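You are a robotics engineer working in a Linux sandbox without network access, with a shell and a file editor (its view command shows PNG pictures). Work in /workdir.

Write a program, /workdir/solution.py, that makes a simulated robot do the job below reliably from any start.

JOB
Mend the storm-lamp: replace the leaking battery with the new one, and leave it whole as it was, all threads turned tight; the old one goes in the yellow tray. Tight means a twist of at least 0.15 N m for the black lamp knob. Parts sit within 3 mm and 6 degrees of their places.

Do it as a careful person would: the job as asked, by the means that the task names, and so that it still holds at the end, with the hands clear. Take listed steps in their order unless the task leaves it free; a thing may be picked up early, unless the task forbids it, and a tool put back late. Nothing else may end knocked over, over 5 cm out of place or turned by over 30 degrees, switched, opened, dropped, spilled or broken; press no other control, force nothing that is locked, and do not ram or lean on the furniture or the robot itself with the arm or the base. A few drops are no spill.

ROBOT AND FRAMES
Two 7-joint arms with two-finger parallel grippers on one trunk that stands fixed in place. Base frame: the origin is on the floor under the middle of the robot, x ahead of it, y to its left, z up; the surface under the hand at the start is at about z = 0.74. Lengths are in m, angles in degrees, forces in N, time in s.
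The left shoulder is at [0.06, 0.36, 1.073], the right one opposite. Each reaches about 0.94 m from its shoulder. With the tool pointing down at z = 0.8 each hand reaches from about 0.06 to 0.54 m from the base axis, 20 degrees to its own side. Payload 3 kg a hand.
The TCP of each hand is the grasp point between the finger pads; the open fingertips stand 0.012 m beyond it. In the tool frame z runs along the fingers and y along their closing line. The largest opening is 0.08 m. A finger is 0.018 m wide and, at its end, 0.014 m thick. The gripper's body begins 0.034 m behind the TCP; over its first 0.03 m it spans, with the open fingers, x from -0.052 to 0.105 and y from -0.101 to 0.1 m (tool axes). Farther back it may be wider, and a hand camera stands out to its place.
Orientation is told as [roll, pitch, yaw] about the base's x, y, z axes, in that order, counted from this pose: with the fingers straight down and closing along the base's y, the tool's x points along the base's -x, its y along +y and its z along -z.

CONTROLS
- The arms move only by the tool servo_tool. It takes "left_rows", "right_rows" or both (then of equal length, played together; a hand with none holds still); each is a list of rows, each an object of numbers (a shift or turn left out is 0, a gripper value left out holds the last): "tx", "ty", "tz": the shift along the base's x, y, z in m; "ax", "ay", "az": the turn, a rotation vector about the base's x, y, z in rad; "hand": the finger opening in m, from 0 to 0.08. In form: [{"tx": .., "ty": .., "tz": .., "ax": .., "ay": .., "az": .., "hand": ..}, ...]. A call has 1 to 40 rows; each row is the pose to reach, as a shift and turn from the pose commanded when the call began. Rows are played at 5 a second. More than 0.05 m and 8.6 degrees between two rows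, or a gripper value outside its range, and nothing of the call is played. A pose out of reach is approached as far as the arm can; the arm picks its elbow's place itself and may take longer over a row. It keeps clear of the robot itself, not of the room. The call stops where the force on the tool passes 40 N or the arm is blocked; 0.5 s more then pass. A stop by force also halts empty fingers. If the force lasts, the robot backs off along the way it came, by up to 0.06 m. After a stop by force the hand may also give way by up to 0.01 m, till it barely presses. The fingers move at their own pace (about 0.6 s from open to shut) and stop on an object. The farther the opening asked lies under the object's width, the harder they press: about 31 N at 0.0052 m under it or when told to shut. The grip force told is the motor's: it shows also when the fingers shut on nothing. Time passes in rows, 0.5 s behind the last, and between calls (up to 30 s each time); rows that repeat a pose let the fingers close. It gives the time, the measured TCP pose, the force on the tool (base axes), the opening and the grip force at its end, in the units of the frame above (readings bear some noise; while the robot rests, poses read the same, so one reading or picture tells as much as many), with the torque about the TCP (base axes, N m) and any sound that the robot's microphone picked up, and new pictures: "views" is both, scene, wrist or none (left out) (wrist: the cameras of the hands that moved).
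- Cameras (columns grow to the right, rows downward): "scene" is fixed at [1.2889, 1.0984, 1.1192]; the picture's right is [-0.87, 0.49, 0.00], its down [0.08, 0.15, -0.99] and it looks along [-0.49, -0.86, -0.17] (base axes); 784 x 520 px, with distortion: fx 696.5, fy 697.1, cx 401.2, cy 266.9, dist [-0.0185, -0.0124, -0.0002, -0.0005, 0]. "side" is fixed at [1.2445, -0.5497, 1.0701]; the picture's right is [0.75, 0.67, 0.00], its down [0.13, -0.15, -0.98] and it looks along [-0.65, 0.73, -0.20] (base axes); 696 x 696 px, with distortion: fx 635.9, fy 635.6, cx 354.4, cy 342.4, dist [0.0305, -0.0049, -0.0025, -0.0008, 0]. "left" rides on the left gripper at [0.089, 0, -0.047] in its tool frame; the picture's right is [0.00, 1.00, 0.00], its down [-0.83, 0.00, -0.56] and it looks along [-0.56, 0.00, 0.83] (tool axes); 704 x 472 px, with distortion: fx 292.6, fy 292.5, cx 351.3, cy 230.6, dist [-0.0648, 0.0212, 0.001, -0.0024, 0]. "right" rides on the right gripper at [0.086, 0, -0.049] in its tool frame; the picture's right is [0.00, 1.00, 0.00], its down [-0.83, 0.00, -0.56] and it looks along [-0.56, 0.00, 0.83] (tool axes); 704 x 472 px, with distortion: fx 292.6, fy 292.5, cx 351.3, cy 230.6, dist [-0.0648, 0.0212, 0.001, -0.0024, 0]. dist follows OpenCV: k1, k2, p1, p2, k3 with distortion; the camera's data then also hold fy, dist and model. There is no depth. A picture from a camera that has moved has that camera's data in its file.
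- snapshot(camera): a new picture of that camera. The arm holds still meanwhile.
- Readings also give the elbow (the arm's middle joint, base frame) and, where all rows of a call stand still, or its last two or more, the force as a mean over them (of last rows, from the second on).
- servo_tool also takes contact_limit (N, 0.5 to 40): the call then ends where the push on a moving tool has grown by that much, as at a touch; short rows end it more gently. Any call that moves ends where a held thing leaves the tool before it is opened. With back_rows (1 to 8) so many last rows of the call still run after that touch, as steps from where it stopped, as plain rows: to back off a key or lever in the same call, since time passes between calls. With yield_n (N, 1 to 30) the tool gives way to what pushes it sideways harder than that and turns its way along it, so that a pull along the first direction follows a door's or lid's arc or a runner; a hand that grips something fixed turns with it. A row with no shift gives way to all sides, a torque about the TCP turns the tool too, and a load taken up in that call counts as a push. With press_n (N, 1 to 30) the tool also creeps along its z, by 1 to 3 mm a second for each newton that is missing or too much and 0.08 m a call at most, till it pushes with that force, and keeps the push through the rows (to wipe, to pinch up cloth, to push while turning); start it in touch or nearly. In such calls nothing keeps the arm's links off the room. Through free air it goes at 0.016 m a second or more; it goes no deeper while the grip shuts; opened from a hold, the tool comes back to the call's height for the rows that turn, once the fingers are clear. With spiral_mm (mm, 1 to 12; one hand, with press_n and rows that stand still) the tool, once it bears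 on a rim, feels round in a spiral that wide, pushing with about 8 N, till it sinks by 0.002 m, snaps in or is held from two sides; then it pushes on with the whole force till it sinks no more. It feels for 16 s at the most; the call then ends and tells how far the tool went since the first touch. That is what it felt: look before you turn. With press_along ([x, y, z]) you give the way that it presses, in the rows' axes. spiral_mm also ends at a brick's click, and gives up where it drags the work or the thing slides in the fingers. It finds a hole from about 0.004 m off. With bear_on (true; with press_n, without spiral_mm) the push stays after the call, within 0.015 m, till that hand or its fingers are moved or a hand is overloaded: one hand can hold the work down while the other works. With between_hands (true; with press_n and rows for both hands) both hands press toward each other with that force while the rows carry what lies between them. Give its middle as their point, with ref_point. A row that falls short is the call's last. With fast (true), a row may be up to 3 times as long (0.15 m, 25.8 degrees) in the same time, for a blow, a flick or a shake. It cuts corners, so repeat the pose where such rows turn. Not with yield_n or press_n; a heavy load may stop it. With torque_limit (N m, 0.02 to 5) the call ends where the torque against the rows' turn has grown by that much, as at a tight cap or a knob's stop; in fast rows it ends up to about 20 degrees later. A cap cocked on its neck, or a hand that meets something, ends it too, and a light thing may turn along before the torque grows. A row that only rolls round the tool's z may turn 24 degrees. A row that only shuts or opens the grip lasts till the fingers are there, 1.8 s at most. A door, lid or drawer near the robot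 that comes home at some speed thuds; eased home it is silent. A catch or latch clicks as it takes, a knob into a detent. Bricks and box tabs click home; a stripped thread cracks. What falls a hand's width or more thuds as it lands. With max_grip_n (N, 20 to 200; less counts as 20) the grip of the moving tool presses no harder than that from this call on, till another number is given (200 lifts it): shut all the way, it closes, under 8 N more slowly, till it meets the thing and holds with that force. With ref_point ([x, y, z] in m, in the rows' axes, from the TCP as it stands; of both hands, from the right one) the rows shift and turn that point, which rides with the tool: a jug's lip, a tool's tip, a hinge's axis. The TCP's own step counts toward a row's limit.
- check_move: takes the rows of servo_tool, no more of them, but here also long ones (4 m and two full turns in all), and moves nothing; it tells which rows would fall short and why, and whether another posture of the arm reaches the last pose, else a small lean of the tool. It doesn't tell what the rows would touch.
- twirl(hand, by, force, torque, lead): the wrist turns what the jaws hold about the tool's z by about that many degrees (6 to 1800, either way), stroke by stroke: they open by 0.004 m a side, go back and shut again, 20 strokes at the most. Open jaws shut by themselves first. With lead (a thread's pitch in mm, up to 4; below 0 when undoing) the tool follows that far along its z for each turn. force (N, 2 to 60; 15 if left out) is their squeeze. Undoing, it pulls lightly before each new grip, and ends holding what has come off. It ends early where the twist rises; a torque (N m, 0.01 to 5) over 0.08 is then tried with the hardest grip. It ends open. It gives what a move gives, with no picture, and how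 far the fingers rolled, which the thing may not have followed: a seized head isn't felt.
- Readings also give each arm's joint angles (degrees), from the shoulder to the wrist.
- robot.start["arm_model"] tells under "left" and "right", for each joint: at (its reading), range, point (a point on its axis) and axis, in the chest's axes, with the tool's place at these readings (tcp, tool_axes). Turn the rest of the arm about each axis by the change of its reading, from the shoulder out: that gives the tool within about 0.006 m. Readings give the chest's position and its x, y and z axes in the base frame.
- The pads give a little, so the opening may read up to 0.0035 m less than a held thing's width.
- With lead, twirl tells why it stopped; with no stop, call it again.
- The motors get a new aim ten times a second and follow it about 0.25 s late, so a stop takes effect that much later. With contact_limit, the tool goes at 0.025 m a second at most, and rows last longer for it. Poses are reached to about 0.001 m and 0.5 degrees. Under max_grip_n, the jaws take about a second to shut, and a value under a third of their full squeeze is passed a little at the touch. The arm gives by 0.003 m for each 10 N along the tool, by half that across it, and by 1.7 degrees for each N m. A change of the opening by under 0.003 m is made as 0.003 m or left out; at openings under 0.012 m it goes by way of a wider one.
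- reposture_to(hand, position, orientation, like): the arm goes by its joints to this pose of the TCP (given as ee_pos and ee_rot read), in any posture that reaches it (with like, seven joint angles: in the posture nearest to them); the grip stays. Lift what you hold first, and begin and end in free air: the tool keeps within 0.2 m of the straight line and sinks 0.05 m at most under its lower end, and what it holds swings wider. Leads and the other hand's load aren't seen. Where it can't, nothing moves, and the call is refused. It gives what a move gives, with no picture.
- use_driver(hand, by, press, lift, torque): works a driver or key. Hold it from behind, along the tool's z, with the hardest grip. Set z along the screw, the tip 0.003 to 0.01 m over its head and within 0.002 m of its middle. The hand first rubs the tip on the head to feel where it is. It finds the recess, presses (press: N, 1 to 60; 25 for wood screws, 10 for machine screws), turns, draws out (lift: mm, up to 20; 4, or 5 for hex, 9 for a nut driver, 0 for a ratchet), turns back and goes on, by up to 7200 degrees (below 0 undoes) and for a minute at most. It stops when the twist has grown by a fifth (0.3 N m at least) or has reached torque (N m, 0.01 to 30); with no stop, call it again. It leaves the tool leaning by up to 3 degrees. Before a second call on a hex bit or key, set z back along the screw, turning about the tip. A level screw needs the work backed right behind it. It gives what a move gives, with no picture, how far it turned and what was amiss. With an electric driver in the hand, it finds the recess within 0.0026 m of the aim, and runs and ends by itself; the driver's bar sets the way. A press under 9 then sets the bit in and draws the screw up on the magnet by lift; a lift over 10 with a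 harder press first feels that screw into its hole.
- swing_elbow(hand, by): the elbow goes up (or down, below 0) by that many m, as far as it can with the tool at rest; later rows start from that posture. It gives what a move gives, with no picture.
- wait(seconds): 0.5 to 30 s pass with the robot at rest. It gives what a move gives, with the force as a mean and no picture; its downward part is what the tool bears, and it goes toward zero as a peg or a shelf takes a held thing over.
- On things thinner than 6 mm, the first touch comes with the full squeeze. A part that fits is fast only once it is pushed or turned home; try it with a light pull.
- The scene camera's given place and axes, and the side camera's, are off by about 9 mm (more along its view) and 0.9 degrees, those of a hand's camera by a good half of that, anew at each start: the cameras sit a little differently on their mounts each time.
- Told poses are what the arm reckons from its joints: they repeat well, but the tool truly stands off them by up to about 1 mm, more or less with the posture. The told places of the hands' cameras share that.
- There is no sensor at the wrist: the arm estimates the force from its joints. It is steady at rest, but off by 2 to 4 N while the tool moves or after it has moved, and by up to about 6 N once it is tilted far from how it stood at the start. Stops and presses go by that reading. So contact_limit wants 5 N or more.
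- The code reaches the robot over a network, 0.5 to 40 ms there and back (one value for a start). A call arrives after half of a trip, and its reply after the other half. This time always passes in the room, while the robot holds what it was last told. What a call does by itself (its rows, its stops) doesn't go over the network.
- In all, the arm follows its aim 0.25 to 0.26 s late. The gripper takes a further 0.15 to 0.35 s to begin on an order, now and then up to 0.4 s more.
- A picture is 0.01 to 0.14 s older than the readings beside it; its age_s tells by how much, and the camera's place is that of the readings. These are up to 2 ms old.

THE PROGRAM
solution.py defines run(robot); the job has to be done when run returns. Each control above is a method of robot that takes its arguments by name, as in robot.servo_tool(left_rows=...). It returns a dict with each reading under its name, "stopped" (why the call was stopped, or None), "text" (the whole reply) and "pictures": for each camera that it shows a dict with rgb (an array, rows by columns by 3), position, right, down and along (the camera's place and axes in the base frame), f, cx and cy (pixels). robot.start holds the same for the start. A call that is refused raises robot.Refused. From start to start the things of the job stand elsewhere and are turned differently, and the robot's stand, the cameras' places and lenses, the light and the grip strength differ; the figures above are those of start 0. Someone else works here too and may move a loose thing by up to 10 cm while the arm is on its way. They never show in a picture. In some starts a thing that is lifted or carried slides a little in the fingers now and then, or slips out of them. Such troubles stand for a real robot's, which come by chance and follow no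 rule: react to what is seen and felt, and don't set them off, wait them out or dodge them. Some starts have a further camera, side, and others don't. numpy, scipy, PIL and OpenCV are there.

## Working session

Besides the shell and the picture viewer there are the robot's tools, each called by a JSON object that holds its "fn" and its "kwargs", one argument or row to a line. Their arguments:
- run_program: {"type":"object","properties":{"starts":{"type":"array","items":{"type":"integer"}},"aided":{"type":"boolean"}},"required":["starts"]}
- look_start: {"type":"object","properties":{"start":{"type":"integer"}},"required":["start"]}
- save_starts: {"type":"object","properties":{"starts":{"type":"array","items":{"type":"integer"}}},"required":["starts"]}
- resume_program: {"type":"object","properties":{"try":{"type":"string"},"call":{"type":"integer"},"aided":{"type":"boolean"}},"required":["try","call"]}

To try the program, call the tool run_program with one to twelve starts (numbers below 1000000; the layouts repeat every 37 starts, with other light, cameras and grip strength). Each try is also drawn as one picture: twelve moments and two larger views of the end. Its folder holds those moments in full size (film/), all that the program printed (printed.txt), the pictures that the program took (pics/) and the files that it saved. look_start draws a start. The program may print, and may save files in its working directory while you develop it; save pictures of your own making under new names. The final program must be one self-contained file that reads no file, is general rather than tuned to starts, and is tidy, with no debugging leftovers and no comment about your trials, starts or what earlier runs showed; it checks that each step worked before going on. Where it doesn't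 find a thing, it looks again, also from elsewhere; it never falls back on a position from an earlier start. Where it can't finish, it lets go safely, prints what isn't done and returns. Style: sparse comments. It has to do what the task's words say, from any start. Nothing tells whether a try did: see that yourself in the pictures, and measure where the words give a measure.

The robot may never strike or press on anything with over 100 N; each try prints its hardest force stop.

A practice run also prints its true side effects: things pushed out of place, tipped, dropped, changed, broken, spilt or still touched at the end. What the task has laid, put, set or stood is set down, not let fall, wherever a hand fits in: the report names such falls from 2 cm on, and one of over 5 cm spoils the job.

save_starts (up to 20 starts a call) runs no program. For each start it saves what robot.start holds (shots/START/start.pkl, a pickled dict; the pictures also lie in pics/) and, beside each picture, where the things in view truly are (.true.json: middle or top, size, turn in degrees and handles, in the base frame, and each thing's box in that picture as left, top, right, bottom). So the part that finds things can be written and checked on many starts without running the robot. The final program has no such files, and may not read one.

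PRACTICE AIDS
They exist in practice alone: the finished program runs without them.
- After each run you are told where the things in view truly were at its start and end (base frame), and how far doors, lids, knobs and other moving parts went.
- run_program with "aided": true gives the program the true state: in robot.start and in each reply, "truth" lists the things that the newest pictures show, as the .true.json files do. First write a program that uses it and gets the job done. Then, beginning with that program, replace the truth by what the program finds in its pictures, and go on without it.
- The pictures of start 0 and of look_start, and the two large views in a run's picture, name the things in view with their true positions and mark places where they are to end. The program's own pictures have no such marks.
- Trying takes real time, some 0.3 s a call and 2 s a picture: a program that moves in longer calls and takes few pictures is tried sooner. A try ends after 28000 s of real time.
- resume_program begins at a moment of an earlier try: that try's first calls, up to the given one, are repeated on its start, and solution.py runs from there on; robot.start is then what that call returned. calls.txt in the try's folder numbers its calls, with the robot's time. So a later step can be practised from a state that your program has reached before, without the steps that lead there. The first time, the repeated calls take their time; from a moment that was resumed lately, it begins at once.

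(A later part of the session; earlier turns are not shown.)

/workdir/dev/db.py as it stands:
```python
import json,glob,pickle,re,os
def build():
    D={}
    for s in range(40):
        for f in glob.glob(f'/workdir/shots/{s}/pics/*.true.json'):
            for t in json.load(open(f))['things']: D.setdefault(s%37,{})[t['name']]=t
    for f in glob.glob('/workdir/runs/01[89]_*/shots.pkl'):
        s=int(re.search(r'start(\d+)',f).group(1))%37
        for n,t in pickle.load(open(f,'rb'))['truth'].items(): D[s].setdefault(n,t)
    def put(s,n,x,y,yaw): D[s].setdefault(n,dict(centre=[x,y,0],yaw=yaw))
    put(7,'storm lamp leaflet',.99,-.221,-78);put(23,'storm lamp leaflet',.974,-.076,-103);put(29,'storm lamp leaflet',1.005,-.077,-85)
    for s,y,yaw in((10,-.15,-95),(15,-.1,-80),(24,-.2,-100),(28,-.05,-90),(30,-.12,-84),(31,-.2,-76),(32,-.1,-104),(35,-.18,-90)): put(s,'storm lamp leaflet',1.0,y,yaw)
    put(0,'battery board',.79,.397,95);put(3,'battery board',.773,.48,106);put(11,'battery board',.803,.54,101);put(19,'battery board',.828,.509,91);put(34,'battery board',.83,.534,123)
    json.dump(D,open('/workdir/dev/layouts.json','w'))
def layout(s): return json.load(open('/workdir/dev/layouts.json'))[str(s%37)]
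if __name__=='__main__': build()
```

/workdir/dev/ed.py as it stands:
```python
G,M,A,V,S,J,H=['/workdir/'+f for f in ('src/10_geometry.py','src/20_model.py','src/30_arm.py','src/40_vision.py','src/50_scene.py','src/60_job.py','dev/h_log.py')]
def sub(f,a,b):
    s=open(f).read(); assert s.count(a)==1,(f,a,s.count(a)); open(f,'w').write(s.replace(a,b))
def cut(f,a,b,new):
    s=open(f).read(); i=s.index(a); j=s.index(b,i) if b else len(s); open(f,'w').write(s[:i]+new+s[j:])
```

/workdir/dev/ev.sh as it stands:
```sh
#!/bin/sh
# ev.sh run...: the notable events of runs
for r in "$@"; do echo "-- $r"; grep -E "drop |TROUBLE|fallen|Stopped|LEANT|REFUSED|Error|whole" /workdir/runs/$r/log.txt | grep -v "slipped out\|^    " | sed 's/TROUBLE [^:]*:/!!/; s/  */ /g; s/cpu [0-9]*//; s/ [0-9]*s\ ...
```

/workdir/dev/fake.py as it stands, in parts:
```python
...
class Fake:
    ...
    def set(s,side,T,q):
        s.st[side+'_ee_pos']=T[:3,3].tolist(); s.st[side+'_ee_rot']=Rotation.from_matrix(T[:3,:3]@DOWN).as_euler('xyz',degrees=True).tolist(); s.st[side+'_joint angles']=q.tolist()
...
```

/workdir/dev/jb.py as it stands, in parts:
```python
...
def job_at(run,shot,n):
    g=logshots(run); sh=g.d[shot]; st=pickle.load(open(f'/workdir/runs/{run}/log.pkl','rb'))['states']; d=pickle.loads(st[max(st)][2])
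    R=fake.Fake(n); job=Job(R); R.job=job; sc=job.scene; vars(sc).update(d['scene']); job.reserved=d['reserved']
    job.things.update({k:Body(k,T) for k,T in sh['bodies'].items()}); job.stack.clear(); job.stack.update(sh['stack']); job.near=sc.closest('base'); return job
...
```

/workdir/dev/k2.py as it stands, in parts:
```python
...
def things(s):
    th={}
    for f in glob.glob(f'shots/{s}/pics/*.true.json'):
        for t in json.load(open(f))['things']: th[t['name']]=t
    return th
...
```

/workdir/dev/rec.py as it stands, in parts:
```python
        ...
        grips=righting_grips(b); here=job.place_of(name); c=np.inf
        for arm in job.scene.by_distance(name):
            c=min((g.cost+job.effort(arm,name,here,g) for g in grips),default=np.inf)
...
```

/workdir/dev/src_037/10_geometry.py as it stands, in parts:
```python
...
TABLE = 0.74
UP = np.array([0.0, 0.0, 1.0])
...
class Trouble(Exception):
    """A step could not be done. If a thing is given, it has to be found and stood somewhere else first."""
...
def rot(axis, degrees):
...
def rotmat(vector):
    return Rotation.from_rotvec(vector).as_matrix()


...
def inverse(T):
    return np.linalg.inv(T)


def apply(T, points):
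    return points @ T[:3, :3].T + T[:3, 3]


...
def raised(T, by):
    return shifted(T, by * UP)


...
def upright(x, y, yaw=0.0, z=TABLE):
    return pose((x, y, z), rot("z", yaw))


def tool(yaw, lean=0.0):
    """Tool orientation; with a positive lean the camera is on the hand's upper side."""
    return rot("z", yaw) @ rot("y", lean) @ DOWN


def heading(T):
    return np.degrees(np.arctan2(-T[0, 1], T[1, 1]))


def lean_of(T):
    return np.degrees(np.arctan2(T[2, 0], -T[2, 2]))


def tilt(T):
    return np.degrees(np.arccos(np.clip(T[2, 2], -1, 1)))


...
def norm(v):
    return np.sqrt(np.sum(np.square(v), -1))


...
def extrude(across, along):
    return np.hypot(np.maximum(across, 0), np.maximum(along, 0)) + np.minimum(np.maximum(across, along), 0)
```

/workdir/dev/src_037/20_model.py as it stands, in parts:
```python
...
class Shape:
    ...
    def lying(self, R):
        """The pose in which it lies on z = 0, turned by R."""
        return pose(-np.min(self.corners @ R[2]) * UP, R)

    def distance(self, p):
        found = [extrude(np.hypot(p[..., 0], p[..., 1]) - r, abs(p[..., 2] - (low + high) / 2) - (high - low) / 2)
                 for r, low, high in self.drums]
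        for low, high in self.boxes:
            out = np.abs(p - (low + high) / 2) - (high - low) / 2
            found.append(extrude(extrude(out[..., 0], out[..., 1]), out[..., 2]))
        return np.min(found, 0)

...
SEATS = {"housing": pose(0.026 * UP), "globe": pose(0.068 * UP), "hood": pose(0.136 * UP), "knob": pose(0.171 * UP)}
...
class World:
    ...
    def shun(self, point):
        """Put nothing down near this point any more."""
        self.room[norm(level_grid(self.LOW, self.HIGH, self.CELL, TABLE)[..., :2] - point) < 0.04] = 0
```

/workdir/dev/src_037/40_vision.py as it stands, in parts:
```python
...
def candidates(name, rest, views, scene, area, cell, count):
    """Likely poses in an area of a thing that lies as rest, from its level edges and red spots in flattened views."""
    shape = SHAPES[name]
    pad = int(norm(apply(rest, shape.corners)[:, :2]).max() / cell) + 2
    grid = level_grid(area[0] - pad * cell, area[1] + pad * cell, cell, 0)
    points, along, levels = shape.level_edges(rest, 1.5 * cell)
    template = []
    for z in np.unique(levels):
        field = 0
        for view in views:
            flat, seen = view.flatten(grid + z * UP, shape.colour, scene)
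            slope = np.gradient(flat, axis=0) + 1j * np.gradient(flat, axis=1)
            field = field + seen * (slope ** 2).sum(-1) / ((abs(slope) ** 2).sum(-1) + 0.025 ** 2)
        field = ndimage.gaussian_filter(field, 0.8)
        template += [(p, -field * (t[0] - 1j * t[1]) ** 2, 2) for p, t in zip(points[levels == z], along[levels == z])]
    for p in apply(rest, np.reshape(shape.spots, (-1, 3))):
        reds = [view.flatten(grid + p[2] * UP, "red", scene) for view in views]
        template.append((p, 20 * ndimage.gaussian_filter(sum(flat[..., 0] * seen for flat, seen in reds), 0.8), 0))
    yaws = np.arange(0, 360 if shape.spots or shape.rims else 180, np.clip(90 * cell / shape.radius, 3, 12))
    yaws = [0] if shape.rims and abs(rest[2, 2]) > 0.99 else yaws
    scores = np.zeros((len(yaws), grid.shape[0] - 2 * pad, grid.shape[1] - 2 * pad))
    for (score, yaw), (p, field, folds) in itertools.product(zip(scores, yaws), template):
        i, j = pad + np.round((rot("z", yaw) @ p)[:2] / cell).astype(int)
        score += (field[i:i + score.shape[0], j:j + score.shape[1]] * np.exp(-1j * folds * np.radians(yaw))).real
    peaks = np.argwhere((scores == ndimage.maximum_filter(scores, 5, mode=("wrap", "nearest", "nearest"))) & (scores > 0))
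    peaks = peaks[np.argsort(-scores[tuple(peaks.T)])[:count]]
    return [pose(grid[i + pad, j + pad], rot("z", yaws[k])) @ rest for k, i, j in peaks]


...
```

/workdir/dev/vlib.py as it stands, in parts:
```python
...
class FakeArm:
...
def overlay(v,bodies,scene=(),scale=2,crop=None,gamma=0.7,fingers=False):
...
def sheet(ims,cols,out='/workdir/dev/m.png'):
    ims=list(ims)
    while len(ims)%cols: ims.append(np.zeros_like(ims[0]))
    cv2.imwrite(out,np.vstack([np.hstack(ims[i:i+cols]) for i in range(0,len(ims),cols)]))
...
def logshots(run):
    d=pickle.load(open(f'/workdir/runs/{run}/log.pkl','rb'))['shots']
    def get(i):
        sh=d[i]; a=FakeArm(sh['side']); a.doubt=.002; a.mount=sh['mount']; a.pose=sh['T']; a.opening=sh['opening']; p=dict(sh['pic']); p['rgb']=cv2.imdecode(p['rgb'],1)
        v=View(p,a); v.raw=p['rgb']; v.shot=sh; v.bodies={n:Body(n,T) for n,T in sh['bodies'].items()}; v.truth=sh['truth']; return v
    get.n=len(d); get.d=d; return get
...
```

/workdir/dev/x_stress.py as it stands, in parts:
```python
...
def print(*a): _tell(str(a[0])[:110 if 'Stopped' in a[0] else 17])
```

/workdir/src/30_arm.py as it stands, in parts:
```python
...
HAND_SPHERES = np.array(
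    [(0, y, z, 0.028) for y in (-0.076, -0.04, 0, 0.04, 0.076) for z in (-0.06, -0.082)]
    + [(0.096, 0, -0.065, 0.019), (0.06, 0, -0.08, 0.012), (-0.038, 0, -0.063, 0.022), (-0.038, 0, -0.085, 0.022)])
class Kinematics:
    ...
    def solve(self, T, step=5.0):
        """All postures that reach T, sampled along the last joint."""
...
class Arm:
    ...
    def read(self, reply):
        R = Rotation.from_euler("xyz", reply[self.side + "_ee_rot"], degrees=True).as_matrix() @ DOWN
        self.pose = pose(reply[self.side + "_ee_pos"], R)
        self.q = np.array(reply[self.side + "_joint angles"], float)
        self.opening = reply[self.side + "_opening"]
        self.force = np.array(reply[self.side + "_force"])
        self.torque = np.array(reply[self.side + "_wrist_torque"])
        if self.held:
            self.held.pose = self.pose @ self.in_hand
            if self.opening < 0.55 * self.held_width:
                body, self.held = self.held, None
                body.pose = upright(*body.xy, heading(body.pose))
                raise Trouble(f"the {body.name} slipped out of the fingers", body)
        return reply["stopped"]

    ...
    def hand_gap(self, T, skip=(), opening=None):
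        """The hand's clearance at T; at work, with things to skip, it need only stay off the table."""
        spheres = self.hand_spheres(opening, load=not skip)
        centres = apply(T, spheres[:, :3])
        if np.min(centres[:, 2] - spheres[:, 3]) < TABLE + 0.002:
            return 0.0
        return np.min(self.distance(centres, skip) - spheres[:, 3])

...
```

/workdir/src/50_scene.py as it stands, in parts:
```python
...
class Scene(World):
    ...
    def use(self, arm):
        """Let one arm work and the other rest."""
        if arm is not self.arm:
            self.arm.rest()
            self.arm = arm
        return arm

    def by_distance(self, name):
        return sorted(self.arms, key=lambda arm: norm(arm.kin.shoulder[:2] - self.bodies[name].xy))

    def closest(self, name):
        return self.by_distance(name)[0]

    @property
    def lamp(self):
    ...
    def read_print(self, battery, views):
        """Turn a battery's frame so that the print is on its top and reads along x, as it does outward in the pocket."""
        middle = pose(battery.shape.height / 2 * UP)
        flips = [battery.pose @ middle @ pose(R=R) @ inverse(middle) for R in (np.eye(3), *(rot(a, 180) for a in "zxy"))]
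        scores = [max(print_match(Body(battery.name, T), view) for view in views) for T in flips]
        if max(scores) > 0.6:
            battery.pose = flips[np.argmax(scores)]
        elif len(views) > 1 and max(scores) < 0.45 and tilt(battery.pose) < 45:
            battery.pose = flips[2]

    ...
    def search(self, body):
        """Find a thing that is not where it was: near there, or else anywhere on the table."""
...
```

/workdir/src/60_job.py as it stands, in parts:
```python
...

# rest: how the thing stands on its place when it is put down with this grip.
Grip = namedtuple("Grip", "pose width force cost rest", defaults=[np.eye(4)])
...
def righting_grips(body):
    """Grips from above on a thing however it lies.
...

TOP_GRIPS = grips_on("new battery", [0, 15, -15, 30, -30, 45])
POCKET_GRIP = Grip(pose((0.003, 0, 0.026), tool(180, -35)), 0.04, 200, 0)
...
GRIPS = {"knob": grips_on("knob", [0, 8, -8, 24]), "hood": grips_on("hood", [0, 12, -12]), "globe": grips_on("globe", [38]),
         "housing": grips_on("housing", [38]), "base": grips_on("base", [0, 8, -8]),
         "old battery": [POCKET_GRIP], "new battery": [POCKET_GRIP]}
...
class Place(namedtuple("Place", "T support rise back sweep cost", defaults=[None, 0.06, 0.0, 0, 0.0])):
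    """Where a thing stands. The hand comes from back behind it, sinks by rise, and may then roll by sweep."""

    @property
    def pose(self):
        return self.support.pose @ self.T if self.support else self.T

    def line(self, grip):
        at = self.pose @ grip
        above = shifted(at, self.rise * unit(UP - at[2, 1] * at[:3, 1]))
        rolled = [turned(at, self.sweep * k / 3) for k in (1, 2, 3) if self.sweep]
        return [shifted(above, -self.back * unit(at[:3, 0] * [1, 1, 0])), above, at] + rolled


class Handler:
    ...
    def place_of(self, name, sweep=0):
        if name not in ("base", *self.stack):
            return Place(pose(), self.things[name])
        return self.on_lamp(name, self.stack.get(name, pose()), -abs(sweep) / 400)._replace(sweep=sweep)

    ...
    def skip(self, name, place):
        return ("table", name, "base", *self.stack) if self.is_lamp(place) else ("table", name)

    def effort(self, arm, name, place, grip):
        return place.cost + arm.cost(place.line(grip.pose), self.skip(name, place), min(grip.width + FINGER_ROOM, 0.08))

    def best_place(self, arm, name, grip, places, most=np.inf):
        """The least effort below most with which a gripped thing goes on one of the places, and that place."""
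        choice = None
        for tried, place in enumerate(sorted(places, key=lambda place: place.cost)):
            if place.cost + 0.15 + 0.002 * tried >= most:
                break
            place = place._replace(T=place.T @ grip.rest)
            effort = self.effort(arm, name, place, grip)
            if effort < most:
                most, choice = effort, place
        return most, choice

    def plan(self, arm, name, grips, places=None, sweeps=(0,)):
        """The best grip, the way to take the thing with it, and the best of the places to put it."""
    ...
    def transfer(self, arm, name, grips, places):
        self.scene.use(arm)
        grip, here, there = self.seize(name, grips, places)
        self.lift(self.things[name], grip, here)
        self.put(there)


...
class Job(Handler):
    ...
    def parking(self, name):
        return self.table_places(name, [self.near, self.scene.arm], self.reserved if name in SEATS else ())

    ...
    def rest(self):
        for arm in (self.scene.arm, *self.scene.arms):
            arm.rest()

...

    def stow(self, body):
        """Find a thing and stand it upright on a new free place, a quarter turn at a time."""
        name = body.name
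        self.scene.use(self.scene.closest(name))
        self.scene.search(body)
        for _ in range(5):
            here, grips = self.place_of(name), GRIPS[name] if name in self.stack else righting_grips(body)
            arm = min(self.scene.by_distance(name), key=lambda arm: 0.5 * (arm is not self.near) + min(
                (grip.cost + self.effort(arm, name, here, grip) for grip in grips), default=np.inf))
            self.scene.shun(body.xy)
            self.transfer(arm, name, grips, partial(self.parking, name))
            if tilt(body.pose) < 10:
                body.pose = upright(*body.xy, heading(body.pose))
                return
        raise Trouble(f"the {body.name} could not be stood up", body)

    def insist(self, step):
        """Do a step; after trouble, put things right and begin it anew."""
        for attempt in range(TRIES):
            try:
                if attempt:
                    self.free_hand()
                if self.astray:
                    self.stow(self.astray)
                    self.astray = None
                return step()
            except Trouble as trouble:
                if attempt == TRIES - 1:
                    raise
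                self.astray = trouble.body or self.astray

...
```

```bash
cd /workdir && for n in 161 162 163 164 165 166 167 168; do dev/ev.sh 040_start$n | awk '/^--/{print;next} /drop /{d++; last=$0; buf=""; shown=0; next} /!!|Stopped|REFUSED|Error/{ if(!shown){print last buf; shown=1}; if(k[$3$4$5$6$7$8$9$10]++<1) print; next} {buf=buf "\n" $0} END{print d " drops"}' | cut -c1-125; done
```

```text
-- 040_start161
[325] drop old battery z 0.098
[340] #71 fallen True 4 old battery [ 0.3 -0.1 0. ] tilt 90.0/90 False [(158, 0.82)] 
[340] !! the left arm can't move the old battery where it has to go < [0.74, 0.13, 0.93]
[408] Stopped because the left arm can't move the old battery where it has to go. Not done: putting the old battery 
5 drops
-- 040_start162
[345] drop old battery z 0.060
[362] #80 fallen True 4 old battery [-0.3 2.4 0. ] tilt 90.0/90 False [(121, 0.64)] 
[398] #88 fallen True 4 old battery [-0.7 1.4 0. ] tilt 90.0/90 False [(85, 0.5)] 
[443] #100 fallen True 4 old battery [ 3.3 2.2 -4. ] tilt 90.0/0 False [(92, 0.53)] 
[482] #109 fallen True 4 old battery [ 0.8 -0.3 -0. ] tilt 90.0/90 False [(130, 0.78)] 
[494] REFUSED reposture_to reposture<travel<lower<x_lower it found no way there; nothing moved
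[763] drop globe z 0.034
[774] #174 fallen True 4 globe [0.1 0.2 0.5] tilt 0.0/0 False [(349, 0.51)] 
[807] !! the left arm was held up on its way (stopped (left hand): the held thing left the tool; the commanded pose is now th
[818] !! the left arm can't move the globe where it has to go < [0.62, 0.71, 0.93]
[845] Stopped because the left arm can't move the globe where it has to go. Not done: putting the globe back, puttin
7 drops
-- 040_start163
[336] drop old battery z 0.095
[353] #75 fallen True 4 old battery [-8.2 1.3 -5.2] tilt 22.7/43 False [(110, 0.63)] 
[373] #80 fallen True 4 old battery [-5.6 4.2 -9.4] tilt 87.0/43 False [(105, 0.55)] 
[373] !! the old battery could not be gripped < [0.69, -0.02, 0.93]
[636] drop new battery z 0.024
[655] #143 fallen True 4 new battery [-0.6 0.3 0. ] tilt 0.0/0 False [(146, 0.89)] 
[721] !! the right arm can't move the new battery where it has to go < [0.62, 0.0, 0.83]
[974] drop globe z 0.207
[986] #217 fallen True 4 globe [-1. 0.3 0. ] tilt 90.0/90 False [(363, 0.65)] 
[986] !! the right arm can't move the globe where it has to go < [0.68, -0.02, 0.93]
[1025] Stopped because the right arm can't move the globe where it has to go. Not done: putting the globe back, putti
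11 drops
-- 040_start164
[122] drop knob z 0.189
[135] #25 fallen True 4 knob [-0.5 -0.1 -0.1] tilt 69.0/69 False [(77, 0.65)] 
[168] #33 fallen True 4 knob [-0.2 -0.1 -0.1] tilt 69.0/69 False [(145, 0.83)] 
[200] #41 fallen True 4 knob [-0.8 -0.6 -0.1] tilt 69.0/69 False [(145, 0.83)] 
[231] #49 fallen True 4 knob [-0.1 -0.5 -0.1] tilt 69.0/69 False [(95, 0.7)] 
[268] #57 fallen True 4 knob [ 0.4 -0.3 -0.1] tilt 69.0/69 False [(116, 0.66)] 
[294] #65 fallen True 4 knob [-0.8 -0.6 -0.1] tilt 69.0/69 False [(129, 0.75)] 
[294] !! the knob could not be stood up < [0.65, 0.59, 0.93]
[538] drop old battery z 0.039
[551] #130 fallen True 4 old battery [-0.9 -0.4 -0. ] tilt 0.0/0 False [(137, 0.85)] 
[594] REFUSED reposture_to reposture<travel<lower<x_lower it found no way there; nothing moved
[626] drop old battery z 0.064
[637] #147 fallen True 4 old battery [-1. 0. 0.] tilt 0.0/0 False [(124, 0.94)] 
8 drops
-- 040_start165
[163] drop globe z 0.176
[176] #35 fallen True 4 globe [ 65.6 160.3 -75.5] tilt 88.9/7 False [(192, 0.35)] 
[176] !! the left arm can't move the globe where it has to go < [0.78, 0.2, 0.93]
[521] drop housing z 0.207
[535] #124 fallen False 4 housing [ -13.5 -233.2 12. ] tilt 0.0/124 False [(70, 0.14)] 
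[553] #130 fallen True 6 housing [-0.9 -0.5 0.2] tilt 124.0/124 False [(230, 0.85)] 
[564] #134 fallen True 4 housing [-0.1 -0.6 0.2] tilt 124.0/124 False [(432, 0.88)] 
[564] !! the left arm can't move the housing where it has to go < [0.74, 0.55, 0.93]
[613] Stopped because the left arm can't move the housing where it has to go. Not done: putting the housing back, pu
4 drops
-- 040_start166
[690] drop hood z 0.193
[706] #154 fallen True 4 hood ? False [(120, 0.85)] 
[706] !! the right arm can't move the hood where it has to go < [0.71, -0.02, 0.93]
[756] Stopped because the right arm can't move the hood where it has to go. Not done: putting the hood back, putting
7 drops
-- 040_start167
[358] drop old battery z 0.060
[371] #82 fallen True 4 old battery [ 0.7 -0.2 0. ] tilt 90.0/90 False [(138, 0.75)] 
[408] #92 fallen True 4 old battery [0.1 0.3 0. ] tilt 90.0/90 False [(151, 0.83)] 
[439] #101 fallen True 4 old battery [0.3 0.5 0. ] tilt 90.0/90 False [(156, 0.86)] 
[472] #109 fallen True 4 old battery [ 0.3 -0.7 0. ] tilt 0.0/180 False [(119, 0.8)] 
[515] #120 fallen True 4 old battery [ 1.8 -1.6 0. ] tilt 0.0/180 False [(99, 0.66)] 
[561] #132 fallen True 4 old battery [ 0.5 -0.3 0. ] tilt 90.0/90 False [(94, 0.87)] 
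[564] !! the left arm can't move the old battery where it has to go < [0.75, 0.54, 0.82]
8 drops
-- 040_start168
[672] drop hood z 0.194
[685] #154 fallen True 4 hood [ 1.2 -0.7 0.5] tilt 0.0/0 False [(265, 0.95)] 
[685] !! the left arm can't move the hood where it has to go < [0.79, 0.27, 0.93]
[712] Stopped because the left arm can't move the hood where it has to go. Not done: putting the hood back, putting 
9 drops
```

```bash
cd /workdir && sed -n '/drop knob/,/== taking the hood/p' runs/040_start164/log.txt | grep -E "plan|hold|lowered|fallen|grasp" | sed 's/  */ /g; s/\[(.*//' | cut -c1-130 | head -24; echo; sed -n '/drop globe z 0.034/,/Stopped/p' runs/040_start162/log.txt | sed 's/  */ /g' | cut -c1-170 | sed -n 8,22p
```

```text
[135 221s] #25 fallen True 4 knob [-0.5 -0.1 -0.1] yaw -156 tilt 69.0/69 False 
[139 238s] plan right knob lean -80/-11 sweep 0 1.07 (0.29, 'tilt 69') cpu 0
[149 254s] grasp True 0.0264 0.028
[151 257s] #28 hold [-0.5 0.2 -0.8] [-0. -0.2 -0. ] knob [ 0.1 -0.6 0. ] yaw -157 tilt 68.6/69 
[154 260s] #29 hold [-0.2 -0.1 -0.3] [-0. -0.1 -0. ] knob [-0.2 -0.7 0.2] yaw -157 tilt 68.7/70 
[157 265s] lowered knob [ 1.1 -0.8 0.4] F [ 0.7 -1.6 3.1] at [0.76, -0.02]
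[168 291s] #33 fallen True 4 knob [-0.2 -0.1 -0.1] yaw -156 tilt 69.0/69 False 
[168 291s] plan right knob lean -80/-11 sweep 0 0.29 (0.34, 'tilt 69') cpu 0
[177 314s] grasp True 0.0264 0.028
[179 317s] #36 hold [ 0. -0.1 -0.3] [-0.2 -0.8 -0. ] knob [-0.3 -1.2 0.8] yaw -156 tilt 68.3/69 
[183 321s] #37 hold [-0.5 -0.4 -0.4] [ 0.1 0.3 -0. ] knob [-0.3 -1.1 0.7] yaw -155 tilt 68.6/69 
[186 326s] lowered knob [ 0.9 -0.5 0.4] F [0.1 1.7 2.3] at [0.66, -0.08]
[200 350s] #41 fallen True 4 knob [-0.8 -0.6 -0.1] yaw -156 tilt 69.0/69 False 
[200 350s] plan right knob lean -80/-11 sweep 0 0.59 (0.18, 'tilt 69') cpu 0
[209 370s] grasp True 0.0266 0.028
[211 373s] #44 hold [-0.9 -0. 0.2] [ 0. -0.7 0.1] knob [ 0.3 -0.3 0. ] yaw -155 tilt 68.4/69 
[215 381s] #45 hold [ 0.5 -0.5 0.9] [0. 0.4 0. ] knob [0.1 0.1 0. ] yaw -154 tilt 69.0/69 
[218 386s] lowered knob [ 0.8 -0.8 0.1] F [-2.9 0.6 2.6] at [0.42, 0.04]
[231 407s] #49 fallen True 4 knob [-0.1 -0.5 -0.1] yaw -156 tilt 69.0/69 False 
[235 420s] plan left knob lean -80/-11 sweep 0 0.21 (0.16, 'tilt 69') cpu 0
[245 433s] grasp True 0.0267 0.028
[247 436s] #52 hold [ 0.3 -0.5 -0.5] [ 0. -0.6 0.1] knob [-0.8 -0. 0.2] yaw -156 tilt 68.4/69 
[252 446s] #53 hold [-0.3 0.1 0.1] [0. 0. 0.1] knob [-0.6 1.1 1. ] yaw -156 tilt 68.5/69 
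[255 452s] lowered knob [-1. -0.1 0.3] F [ 0.2 -1.8 5.2] at [0.8, 0.28]

[784 1389s] #177 hold [ 0.3 -0.6 -0.3] [ 0.3 -0. -0. ] globe [ 1. -0.8 -0.4] yaw 77 tilt 0.4/0 [(168, 0.6), (117, 0.43), (111, 0.37), (62, 0.22), (55, 0.2)]
[786 1391s] #178 hold [ 0.2 0.1 -0.5] [ 0.1 0. -0. ] globe [-0. -0.3 -0.6] yaw 76 tilt 0.3/0 [(175, 0.63), (131, 0.49), (105, 0.36), (55, 0.2), (55, 0.2)]
[789 1396s] lowered globe [ 0.4 0.1 -0.2] F [ 0.2 -0.3 0.4] at [0.64, 0.64]
[792 1400s] #179 track<put moved 0.2 globe [ 0.2 -0.9 0.5] yaw 76 tilt 0.0/0 (140, 0.55)
[792 1400s] == putting the globe back
[792 1400s] plan left globe lean 38/38 sweep 0 0.06 (0.17, 'tilt 0') cpu 0
[799 1410s] #180 track<seize moved 0.2 globe [ 0.4 -1. 0.5] yaw 76 tilt 0.0/0 (93, 0.46)
[802 1414s] #181 confirm True moved 0.7 globe [-0.1 -0.6 0.5] yaw 76 tilt 0.0/0 [(72, 0.31)]
[804 1416s] grasp True 0.057 0.058
[806 1419s] #182 hold [ 0.1 -0.5 -0.7] [-0.5 -0.4 -0. ] globe [ 0.2 0.1 -0.6] yaw 76 tilt 0.4/0 [(138, 0.6), (136, 0.59), (132, 0.59), (78, 0.41), (50, 0.26)]
[807 1421s] reposture<travel<lower<x_lower stopped (left hand): the held thing left the tool ['stopped (left hand): the held thing left the tool; the commanded pose is no
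[807 1421s] TROUBLE putting the globe back : the left arm was held up on its way (stopped (left hand): the held thing left the tool; the commanded pose is now the measure
[808 1423s] TROUBLE putting the globe back : the globe slipped out of the fingers < [0.64, 0.64, 0.86]
[818 1439s] #186 fallen True 4 globe [ 1.3 -0.4 -1.1] yaw 89 tilt 90.2/90 False [(271, 0.77)] cpu 2
[818 1439s] TROUBLE putting the globe back : the left arm can't move the globe where it has to go < [0.62, 0.71, 0.93]
```

```bash
cd /workdir && sed -n '/drop old battery z 0.060/,/== putting the new/p' runs/040_start167/log.txt | grep -E "plan|hold|lowered|fallen|TROUBLE" | sed 's/  */ /g; s/\[(.*//' | cut -c1-130 | head -30; cd dev; cat > e.py <<'E'
from vlib import *
ims=[]
for run,i,name in (('040_start163',216,'globe'),('040_start163',215,'globe'),('040_start166',152,'hood'),('040_start166',153,'hood')):
    g=logshots(run); v=g(i); b=g(min(i+4,g.n-1)).bodies[name]; print(b.pose[:3,3],tilt(b.pose)); ims.append(overlay(v,[b],[],3,400))
sheet(ims,4)
E
python e.py
```

```text
[359 623s] TROUBLE putting the old battery in the tray : the old battery slipped out of the fingers < [0.7, 0.0, 0.82]
[371 651s] #82 fallen True 4 old battery [ 0.7 -0.2 0. ] yaw -1 tilt 90.0/90 False 
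[371 651s] plan left old battery lean 100/10 sweep 0 0.44 (0.13, 'tilt 90') cpu 0
[375 658s] plan left old battery lean 59/-30 sweep 0 0.31 (0.27, 'tilt 9') cpu 0
[379 663s] plan left old battery lean 4/10 sweep 0 0.26 (0.09, 'tilt 90') cpu 0
[391 680s] #87 hold [ 0.2 0.7 -0.3] [ 0. -0. -1.7] old battery [ 2.3 -0.3 -0.1] yaw 170 tilt 89.9/90 
[394 682s] #88 hold [0.5 0.1 0.1] [-0. 0. 1.4] old battery [ 2. -1. -0.6] yaw -85 tilt 90.0/90 
[397 688s] lowered old battery [-0.1 -0.1 -0.9] F [-1. -1.3 -1. ] at [0.72, 0.3]
[408 703s] #92 fallen True 4 old battery [0.1 0.3 0. ] yaw -1 tilt 90.0/90 False 
[408 703s] plan left old battery lean 70/-20 sweep 0 0.21 (0.22, 'tilt 20') cpu 0
[412 712s] plan left old battery lean -35/10 sweep 0 0.09 (0.09, 'tilt 90') cpu 0
[423 727s] #96 hold [ 0.4 1.7 -0.4] [0. 0. 0.3] old battery [ 1.8 -1. -0.9] yaw -170 tilt 90.0/90 
[425 728s] #97 hold [0.3 0.2 0.2] [ 0. -0.1 0.3] old battery [ 2. -0.9 -1.5] yaw -74 tilt 90.0/90 
[428 734s] lowered old battery [ 2.3 -0.8 -1. ] F [-0.4 -0.9 -0.7] at [0.72, 0.32]
[439 749s] #101 fallen True 4 old battery [0.3 0.5 0. ] yaw 0 tilt 90.0/90 False 
[439 749s] plan left old battery lean 70/-20 sweep 0 0.23 (0.22, 'tilt 20') cpu 0
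[449 768s] #104 hold [ 3.4 -1. -3.1] [-0. -4. -0.4] old battery [-0.8 -4. -1.3] yaw 70 tilt 85.9/90 
[456 779s] #105 hold [-0. 0.8 0.7] [-0.2 -0. -0.1] old battery [ 0.5 -0.8 -3.7] yaw 180 tilt 16.2/160 
[459 784s] lowered old battery [ 1.8 -1.9 -1.8] F [ 0. -1.7 -3.8] at [0.76, 0.08]
[472 809s] #109 fallen True 4 old battery [ 0.3 -0.7 0. ] yaw -0 tilt 0.0/180 False 
[472 809s] plan left old battery lean 14/14 sweep 0 0.23 (0.65, 'tilt 0') cpu 0
[482 832s] #112 hold [ 0. -1.7 -2. ] [3.5 0. 0. ] old battery [ 1.3 1.5 -1.3] yaw -0 tilt 3.0/180 
[484 834s] #113 hold [ 0.7 -0.1 -0.1] [ 0.1 -0. 0. ] old battery [ 1.9 -0.7 -1.6] yaw 0 tilt 3.6/179 
[487 840s] lowered old battery [ 1.7 -1. 0.1] F [-1. -1.3 -1. ] at [0.7, 0.0]
[494 854s] plan right old battery lean 14/14 sweep 0 0.24 (0.68, 'tilt 0') cpu 0
[505 871s] TROUBLE putting the old battery in the tray : the old battery slipped out of the fingers < [0.7, -0.0, 0.8]
[515 893s] #120 fallen True 4 old battery [ 1.8 -1.6 0. ] yaw -1 tilt 0.0/180 False 
[519 905s] plan left old battery lean -9/-9 sweep 0 0.31 (0.18, 'tilt 0') cpu 0
[531 924s] #123 hold [ 0.1 -1. -0.6] [ 0.1 -2.3 -0. ] old battery [ 0.4 -1.7 -0.1] yaw -0 tilt 2.3/180 
[535 931s] #124 hold [-0.9 1.1 -0.1] [-0. 0.8 0. ] old battery [-0.3 1.4 -0.5] yaw -0 tilt 1.4/180 
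[ 0.88 -0.2   0.77] 90.0
[ 0.88 -0.2   0.77] 90.0
[ 0.82 -0.01  0.77] 179.99999914622634
[ 0.82 -0.01  0.77] 179.99999914622634
```

View /workdir/dev/m.png

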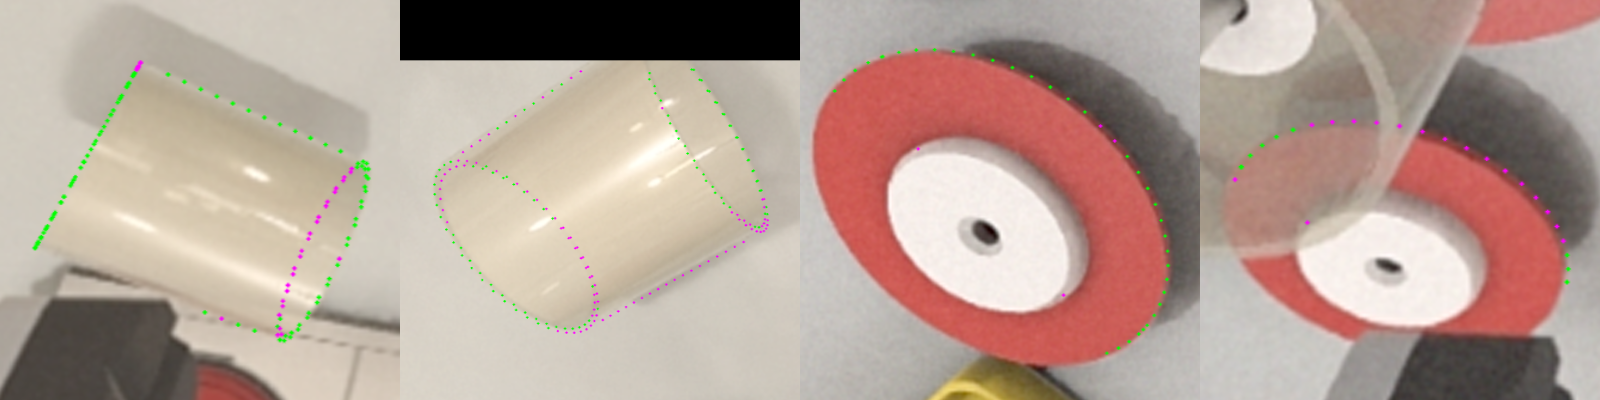

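```bash
cd /workdir/dev && cat > e.py <<'E'
from jb import *
job=job_at('040_start164',50,164); name='knob'; b=job.things[name]; arm=job.near; job.scene.arm=arm; print(b.pose[:3,3],tilt(b.pose))
grips=righting_grips(b); here=job.place_of(name); P=job.parking(name)
R=sorted([(g.cost+job.effort(arm,name,here,g),i) for i,g in enumerate(grips)]); print(len(grips),sum(c<np.inf for c,i in R),sum(c<3 for c,i in R))
for c,i in R[:8]:
    g=grips[i]; print(round(c,2),round(lean_of(g.pose)),round(lean_of(b.pose@g.pose)),round(tilt(g.rest)),(g.rest@g.pose)[2,3].round(4),round(lean_of(g.rest@g.pose)),job.best_place(arm,name,g,P[:100])[0])
print(sorted(set((round(lean_of(g.pose)),round(lean_of(b.pose@g.pose)),round(g.cost,1)) for g in grips))[::8])
E
python e.py
```

```text
[0.42 0.04 0.75] 69.0
210 28 0
3.26 -90 -21 69 0.018 -21 0.49254214335619473
3.28 -80 -11 69 0.018 -11 0.498548216856579
3.3 -100 -31 69 0.018 -31 0.4917642608901854
3.37 110 41 69 0.018 41 0.48700850302928606
3.44 -70 -1 69 0.018 -1 0.5175504687797027
3.49 100 31 69 0.018 31 0.49176426089018543
3.51 120 51 69 0.018 51 0.5284839809226957
3.52 -90 -21 69 0.0245 -21 0.4892833453538214
[(-110, -44, np.float64(3.8)), (-100, -32, np.float64(3.5)), (-90, -21, np.float64(3.1)), (-70, -4, np.float64(3.5)), (-60, 8, np.float64(3.3)), (-50, 19, np.float64(0.5)), (-30, 36, np.float64(0.7)), (-20, 48, np.float64(0.6)), (20, -46, np.float64(0.8)), (40, -29, np.float64(0.2)), (50, -18, np.float64(0.4)), (60, -6, np.float64(0.7)), (80, 11, np.float64(3.1)), (90, 22, np.float64(3.4)), (100, 34, np.float64(3.7)), (120, 51, np.float64(3.3))]
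```

```bash
cd /workdir/dev && cat >> e.py <<'E'
print('---')
for shot in (34,42,50):
  job=job_at('040_start164',shot,164); b=job.things[name]; here=job.place_of(name); print(b.pose[:3,3],b.pose[:3,2])
  for arm in job.scene.arms:
    for g in [g for g in righting_grips(b) if g.cost<.6 and abs((b.pose@g.pose)[2,1])<.15][:3]:
        L=here.line(g.pose); print(arm.side,round(lean_of(g.pose)),round(lean_of(L[-1])),len(arm.kin.solve(L[-1])),round(arm.hand_gap(L[-1],job.skip(name,here),.05),3),round(arm.hand_gap(L[0],(),.05),3),job.effort(arm,name,here,g))
E
python e.py | sed -n '/---/,$p'
```

```text
---
[ 0.76 -0.02  0.75] [-0.86  0.36  0.36]
left -50 19 13 -0.003 0.004 inf
left -40 29 17 -0.002 0.008 inf
left -30 39 23 -0.01 0.013 inf
right -50 19 13 -0.003 0.004 inf
right -40 29 15 -0.002 0.008 inf
right -30 39 16 -0.01 0.013 inf
[ 0.66 -0.08  0.75] [-0.35  0.86  0.36]
left -50 19 9 -0.029 -0.01 inf
left -40 29 12 -0.039 -0.017 inf
left -30 39 18 -0.047 -0.025 inf
right -50 19 15 -0.029 -0.01 inf
right -40 29 13 -0.039 -0.017 inf
right -30 39 13 -0.047 -0.025 inf
[0.42 0.04 0.75] [ 0.86 -0.37  0.36]
left -50 19 18 -0.012 -0.003 inf
left -40 29 17 -0.024 -0.015 inf
left -30 39 16 -0.036 -0.027 inf
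right -50 19 19 -0.012 -0.003 inf
right -40 29 17 -0.024 -0.015 inf
right -30 39 15 -0.036 -0.027 inf
```

```bash
cd /workdir/dev && cat > e46.py <<'E'
from ed import *
cut(J,"# rest: how the thing stands","TOP_GRIPS =",'''# rest: how the thing stands on its place when it is put down with this grip. sequel: a grip to leave room for there.
Grip = namedtuple("Grip", "pose width force cost rest sequel", defaults=[np.eye(4), None])
# The height at which a thing is taken, its widths there, and the squeeze.
HANDLES = {"knob": (0.017, [0.028], 200), "hood": (0.0338, [0.03], 200), "globe": (0.06, [0.058], 20),
           "housing": (0.076, [0.024], 200), "base": (0.168, [0.006], 200),
           "old battery": (0.021, [0.04, 0.026], 200), "new battery": (0.021, [0.04, 0.026], 200)}
ALL_ROUND = range(-180, 180, 10)
END_GRIPS = [Grip(pose(0.017 * UP, rot("z", yaw) @ rot("x", side) @ tool(0)), 0.034, 200, 0)
             for yaw in ALL_ROUND for side in (90, -90)]
LOWEST_GRIP, AS_IT_LIES = 0.018, 3


def grips_on(name, leans):
    height, widths, force = HANDLES[name]
    return [Grip(pose(height * UP, tool(yaw, lean)), width, force, abs(lean - leans[0]) / (60 if len(widths) == 1 else 200))
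            for lean in leans for yaw, width in zip(range(0, 360, 15 if len(widths) == 1 else 90), itertools.cycle(widths))]


def depths(body, at, width):
    """Poses from at backward in which the pads hold a thing, while fingertips and palm stay off it."""
    spheres = np.vstack([HAND_SPHERES, [(x, side * (width / 2 + 0.003), 0.012, 0) for x in (0.009, -0.009) for side in (1, -1)]])
    for back in (0, 0.004, 0.009, 0.014):
        T = at @ pose(-back * UP)
        if back and body.distance(apply(T, np.array([0, 0.3 * width, 0.007]))) > -0.001:
            break
        if np.all(body.distance(apply(T, spheres[:, :3])) > spheres[:, 3]):
            yield back, T


def righting_grips(body):
    """Grips from above on a thing however it lies.

    A turn about the closing line stands it up, or nearer to that; failing that, it is moved as it lies.
    """
    shape, grips, lowest = body.shape, [], max(body.foot, TABLE) + LOWEST_GRIP
    ends = [pose()] + [shape.half_turn("x")] * (body.name in ("globe", "old battery"))
    for end, grip in itertools.product(ends, grips_on(body.name, ALL_ROUND) + END_GRIPS * bool(shape.boxes)):
        at, own = body.pose @ end @ grip.pose, lean_of(grip.pose)
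        if abs(at[2, 1]) > 0.5 or not -50 < lean_of(at) < 56:
            continue
        slant = np.clip(own, -31, 50) - own
        if abs(slant) < max(23, tilt(body.pose @ end) - 70) and abs(grip.pose[2, 1]) < 0.5:
            rest, cost = shape.lying(rotmat(np.radians(slant) * grip.pose[:3, 1]) @ end[:3, :3]), abs(slant) / 50
        else:
            rest, cost = shape.lying(body.pose[:3, :3]), AS_IT_LIES
        for back, T in depths(body, raised(at, max(lowest - at[2, 3], 0)), grip.width):
            held = inverse(body.pose) @ T
            grips.append(grip._replace(pose=held, cost=cost + 40 * back + abs(lean_of(at)) / 150 + abs(at[2, 1]),
                                       rest=raised(rest, max(LOWEST_GRIP - (rest @ held)[2, 3], 0))))
    best = min(grips, key=lambda grip: grip.cost, default=None)
    return [grip._replace(sequel=best) if grip.cost >= AS_IT_LIES else grip for grip in grips]


''')
sub(J,"""            effort = self.effort(arm, name, place, grip)
            if effort < most:
""","""            effort = self.effort(arm, name, place, grip)
            if effort < most and grip.sequel:
                effort += self.effort(arm, name, place, grip.sequel) - place.cost
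            if effort < most:
""")
sub(M,"    def distance(self, p):\n        found = [extrude(np.hypot",'''    def half_turn(self, axis):
        """A turn by 180 degrees about its middle."""
        middle = pose(self.height / 2 * UP)
        return middle @ pose(R=rot(axis, 180)) @ inverse(middle)

    def distance(self, p):
        found = [extrude(np.hypot''')
sub(S,"""        middle = pose(battery.shape.height / 2 * UP)
        flips = [battery.pose @ middle @ pose(R=R) @ inverse(middle) for R in (np.eye(3), *(rot(a, 180) for a in "zxy"))]
""","""        flips = [battery.pose] + [battery.pose @ battery.shape.half_turn(axis) for axis in "zxy"]
""")
sub(V,"""    yaws = np.arange(0, 360 if shape.spots or shape.rims else 180, np.clip(90 * cell / shape.radius, 3, 12))
""","""    span = 180 if shape.spots or shape.rims and name != "globe" else 90
    yaws = np.arange(-span, span, np.clip(90 * cell / shape.radius, 3, 12))
""")
sub(A,"if self.opening < 0.55 * self.held_width:","""if self.opening < 0.55 * self.held_width or "left the tool" in (reply["stopped"] or ""):""")
cut(J,"    def stow(self, body):","    def insist(",'''    def make_room(self, body):
        """Move the nearest parked part well away from a thing."""
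        parked = {name: norm(self.things[name].xy - body.xy) for name in SEATS if name not in (body.name, *self.stack)}
        name = min(parked, key=parked.get, default=None)
        if parked.get(name, np.inf) > 0.25:
            raise Trouble(f"there is no way to grip the {body.name}", body)
        self.reserved = np.vstack([self.reserved, (*body.xy, TABLE, 0.22)])
        self.transfer(self.near, name, GRIPS[name], partial(self.parking, name))

    def stow(self, body):
        """Find a thing and stand it upright on a new free place, a quarter turn at a time."""
        name = body.name
        self.scene.use(self.scene.closest(name))
        self.scene.search(body)
        for _ in range(5):
            here, grips = self.place_of(name), GRIPS[name] if name in self.stack else righting_grips(body)
            costs = {arm: 0.5 * (arm is not self.near) + min((grip.cost + self.effort(arm, name, here, grip) for grip in grips),
                                                             default=np.inf) for arm in self.scene.arms}
            if min(costs.values()) == np.inf:
                self.make_room(body)
                continue
            self.scene.shun(body.xy)
            self.transfer(min(costs, key=costs.get), name, grips, partial(self.parking, name))
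            if tilt(body.pose) < 10:
                body.pose = upright(*body.xy, heading(body.pose))
                return
        raise Trouble(f"the {name} could not be stood up", body)

''')
cut(S,"    def by_distance(self, name):","    @property",'''    def closest(self, name):
        return min(self.arms, key=lambda arm: norm(arm.kin.shoulder[:2] - self.bodies[name].xy))

''')
E
python e46.py; sed -i 's/job.scene.by_distance(name)/job.scene.arms/' rec.py jb.py; cat > e.py <<'E'
from jb import *
for run,shot,name in (('040_start164',34,'knob'),('040_start161',72,'old battery'),('040_start162',187,'globe'),('040_start163',218,'globe'),('040_start165',135,'housing'),('040_start168',155,'hood'),('040_start167',83,'old battery')):
    job=job_at(run,shot,int(run[9:])); b=job.things[name]; t0=time.time(); grips=righting_grips(b); print(run,name,b.pose[:3,3],round(tilt(b.pose)),len(grips),'%.1fs'%(time.time()-t0))
    for arm in job.scene.arms:
        job.scene.arm=arm; t0=time.time()
        try: g,h,t=job.plan(arm,name,grips,job.parking(name)); print('  ',arm.side,'world lean',round(lean_of(b.pose@g.pose)),'cost %.2f'%g.cost,t.pose[:3,3],round(tilt(t.pose)),'%.1fs'%(time.time()-t0))
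        except Trouble as e: print('  ',e,'%.1fs'%(time.time()-t0))
E
python e.py
```

```text
040_start164 knob [ 0.76 -0.02  0.75] 69 348 0.0s
   the left arm can't move the knob where it has to go 0.2s
   right world lean 12 cost 3.68 [0.42 0.08 0.75] 69 1.1s
040_start161 old battery [0.62 0.11 0.75] 90 336 0.0s
   the left arm can't move the old battery where it has to go 0.3s
   the right arm can't move the old battery where it has to go 0.2s
040_start162 globe [0.73 0.51 0.77] 90 456 0.0s
   left world lean -30 cost 0.78 [0.68 0.66 0.82] 170 1.2s
   the right arm can't move the globe where it has to go 0.1s
040_start163 globe [ 0.88 -0.2   0.77] 90 488 0.1s
   the left arm can't move the globe where it has to go 0.1s
   right world lean -30 cost 0.82 [ 0.54 -0.42  0.82] 170 0.5s
040_start165 housing [0.76 0.47 0.81] 124 72 0.0s
   the left arm can't move the housing where it has to go 0.1s
   the right arm can't move the housing where it has to go 0.0s
040_start168 hood [0.93 0.17 0.74] 0 336 0.1s
   the left arm can't move the hood where it has to go 0.1s
   the right arm can't move the hood where it has to go 0.1s
040_start167 old battery [ 0.68 -0.05  0.75] 90 336 0.0s
   the left arm can't move the old battery where it has to go 149.7s
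   the right arm can't move the old battery where it has to go 51.9s
```

```bash
cd /workdir/dev && python - <<'E'
from ed import *
sub(J,"best = min(grips, key=lambda grip: grip.cost, default=None)","best = min(grips, key=lambda grip: grip.cost + 9 * (lean_of(body.pose @ grip.pose) < LEANS[0]), default=None)")
sub(J,"np.clip(own, -31, 50)","np.clip(own, *LEANS)")
sub(J,"LOWEST_GRIP, AS_IT_LIES = 0.018, 3","# How low the hand can go over the table, and how far it can lean there.\nLOWEST_GRIP, LEANS = 0.018, (-31, 50)\nAS_IT_LIES = 3")
sub(J,"40000","20000")
E
python e.py | tail -3;  (OMP_NUM_THREADS=1 python rec.py 0 > f0.txt 2>&1 &  OMP_NUM_THREADS=1 python rec.py 1 > f1.txt 2>&1; wait); cat f0.txt f1.txt; grep -h "REFUSED" ../runs/040_*/log.txt | cut -c1-150 | sed 's/^\[[0-9]* [0-9]*s\]//' | sort | uniq -c; grep -B3 -A3 -m1 REFUSED ../runs/040_start164/log.txt | cut -c1-200
```

```text
040_start167 old battery [ 0.68 -0.05  0.75] 90 336 0.0s
   left world lean 10 cost 3.07 [0.74 0.1  0.75] 90 5.5s
   right world lean 0 cost 3.00 [0.76 0.04 0.75] 90 4.2s
48 L 11 on [28.  2. 50.] tilt 21 z of axes [0.25 0.25 0.94] radial [ 0.82  0.46 -0.34]
132 L 21 off [96. 66. 13.] tilt 90 z of axes [1. 0. 0.] radial [ 0.   -0.71 -0.71]
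188 L 3 on [ 20. -27.  54.] tilt 88 z of axes [-0.03  1.    0.03] radial [-0.65 -0.   -0.76]
on [121 119 117] off 28 [ 0 27 23] 68.24040150642395
25 L 25 on [ 18. -35.  54.] tilt 92 z of axes [ 0.01  1.   -0.03] radial [0.94 0.   0.34]
181 L 33 on [ 14. -32.  54.] tilt 91 z of axes [-0.03  1.   -0.01] radial [ 0.35  0.   -0.94]
on [126 124 123] off 24 [ 0 24 17] 73.87973594665527
      8  REFUSED reposture_to reposture<travel<lower<x_lower it found no way there; nothing moved
[588 1046s] #137 confirm True moved 0.3 old battery [-0.  -0.3  0. ] yaw -180 tilt 0.0/0 [(70, 0.84)]
[590 1048s] grasp True 0.026 0.026
[592 1051s] #138 hold [-0. -0.  0.] [-0.1  0.   0. ] old battery [-0.6 -0.  -0.2] yaw -180 tilt 0.2/0 [(69, 0.83), (26, 0.38), (21, 0.34), (22, 0.36), (16, 0.28)]
[594 1056s] REFUSED reposture_to reposture<travel<lower<x_lower it found no way there; nothing moved
[595 1057s] REFUSED reposture_to reposture<travel<lower<x_lower it found no way there; nothing moved
[599 1065s] #139 hold [-0.2 -0.3  0.2] [-0.1 -0.1  0. ] old battery [ 0.3 -0.3 -1. ] yaw 180 tilt 0.1/0 [(70, 0.85), (31, 0.47), (22, 0.35), (23, 0.38), (14, 0.26)]
[602 1070s] lowered old battery [ 0.2  0.5 -0.2] F [-0.8 -1.1  2.4] at [0.44, -0.06]
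```

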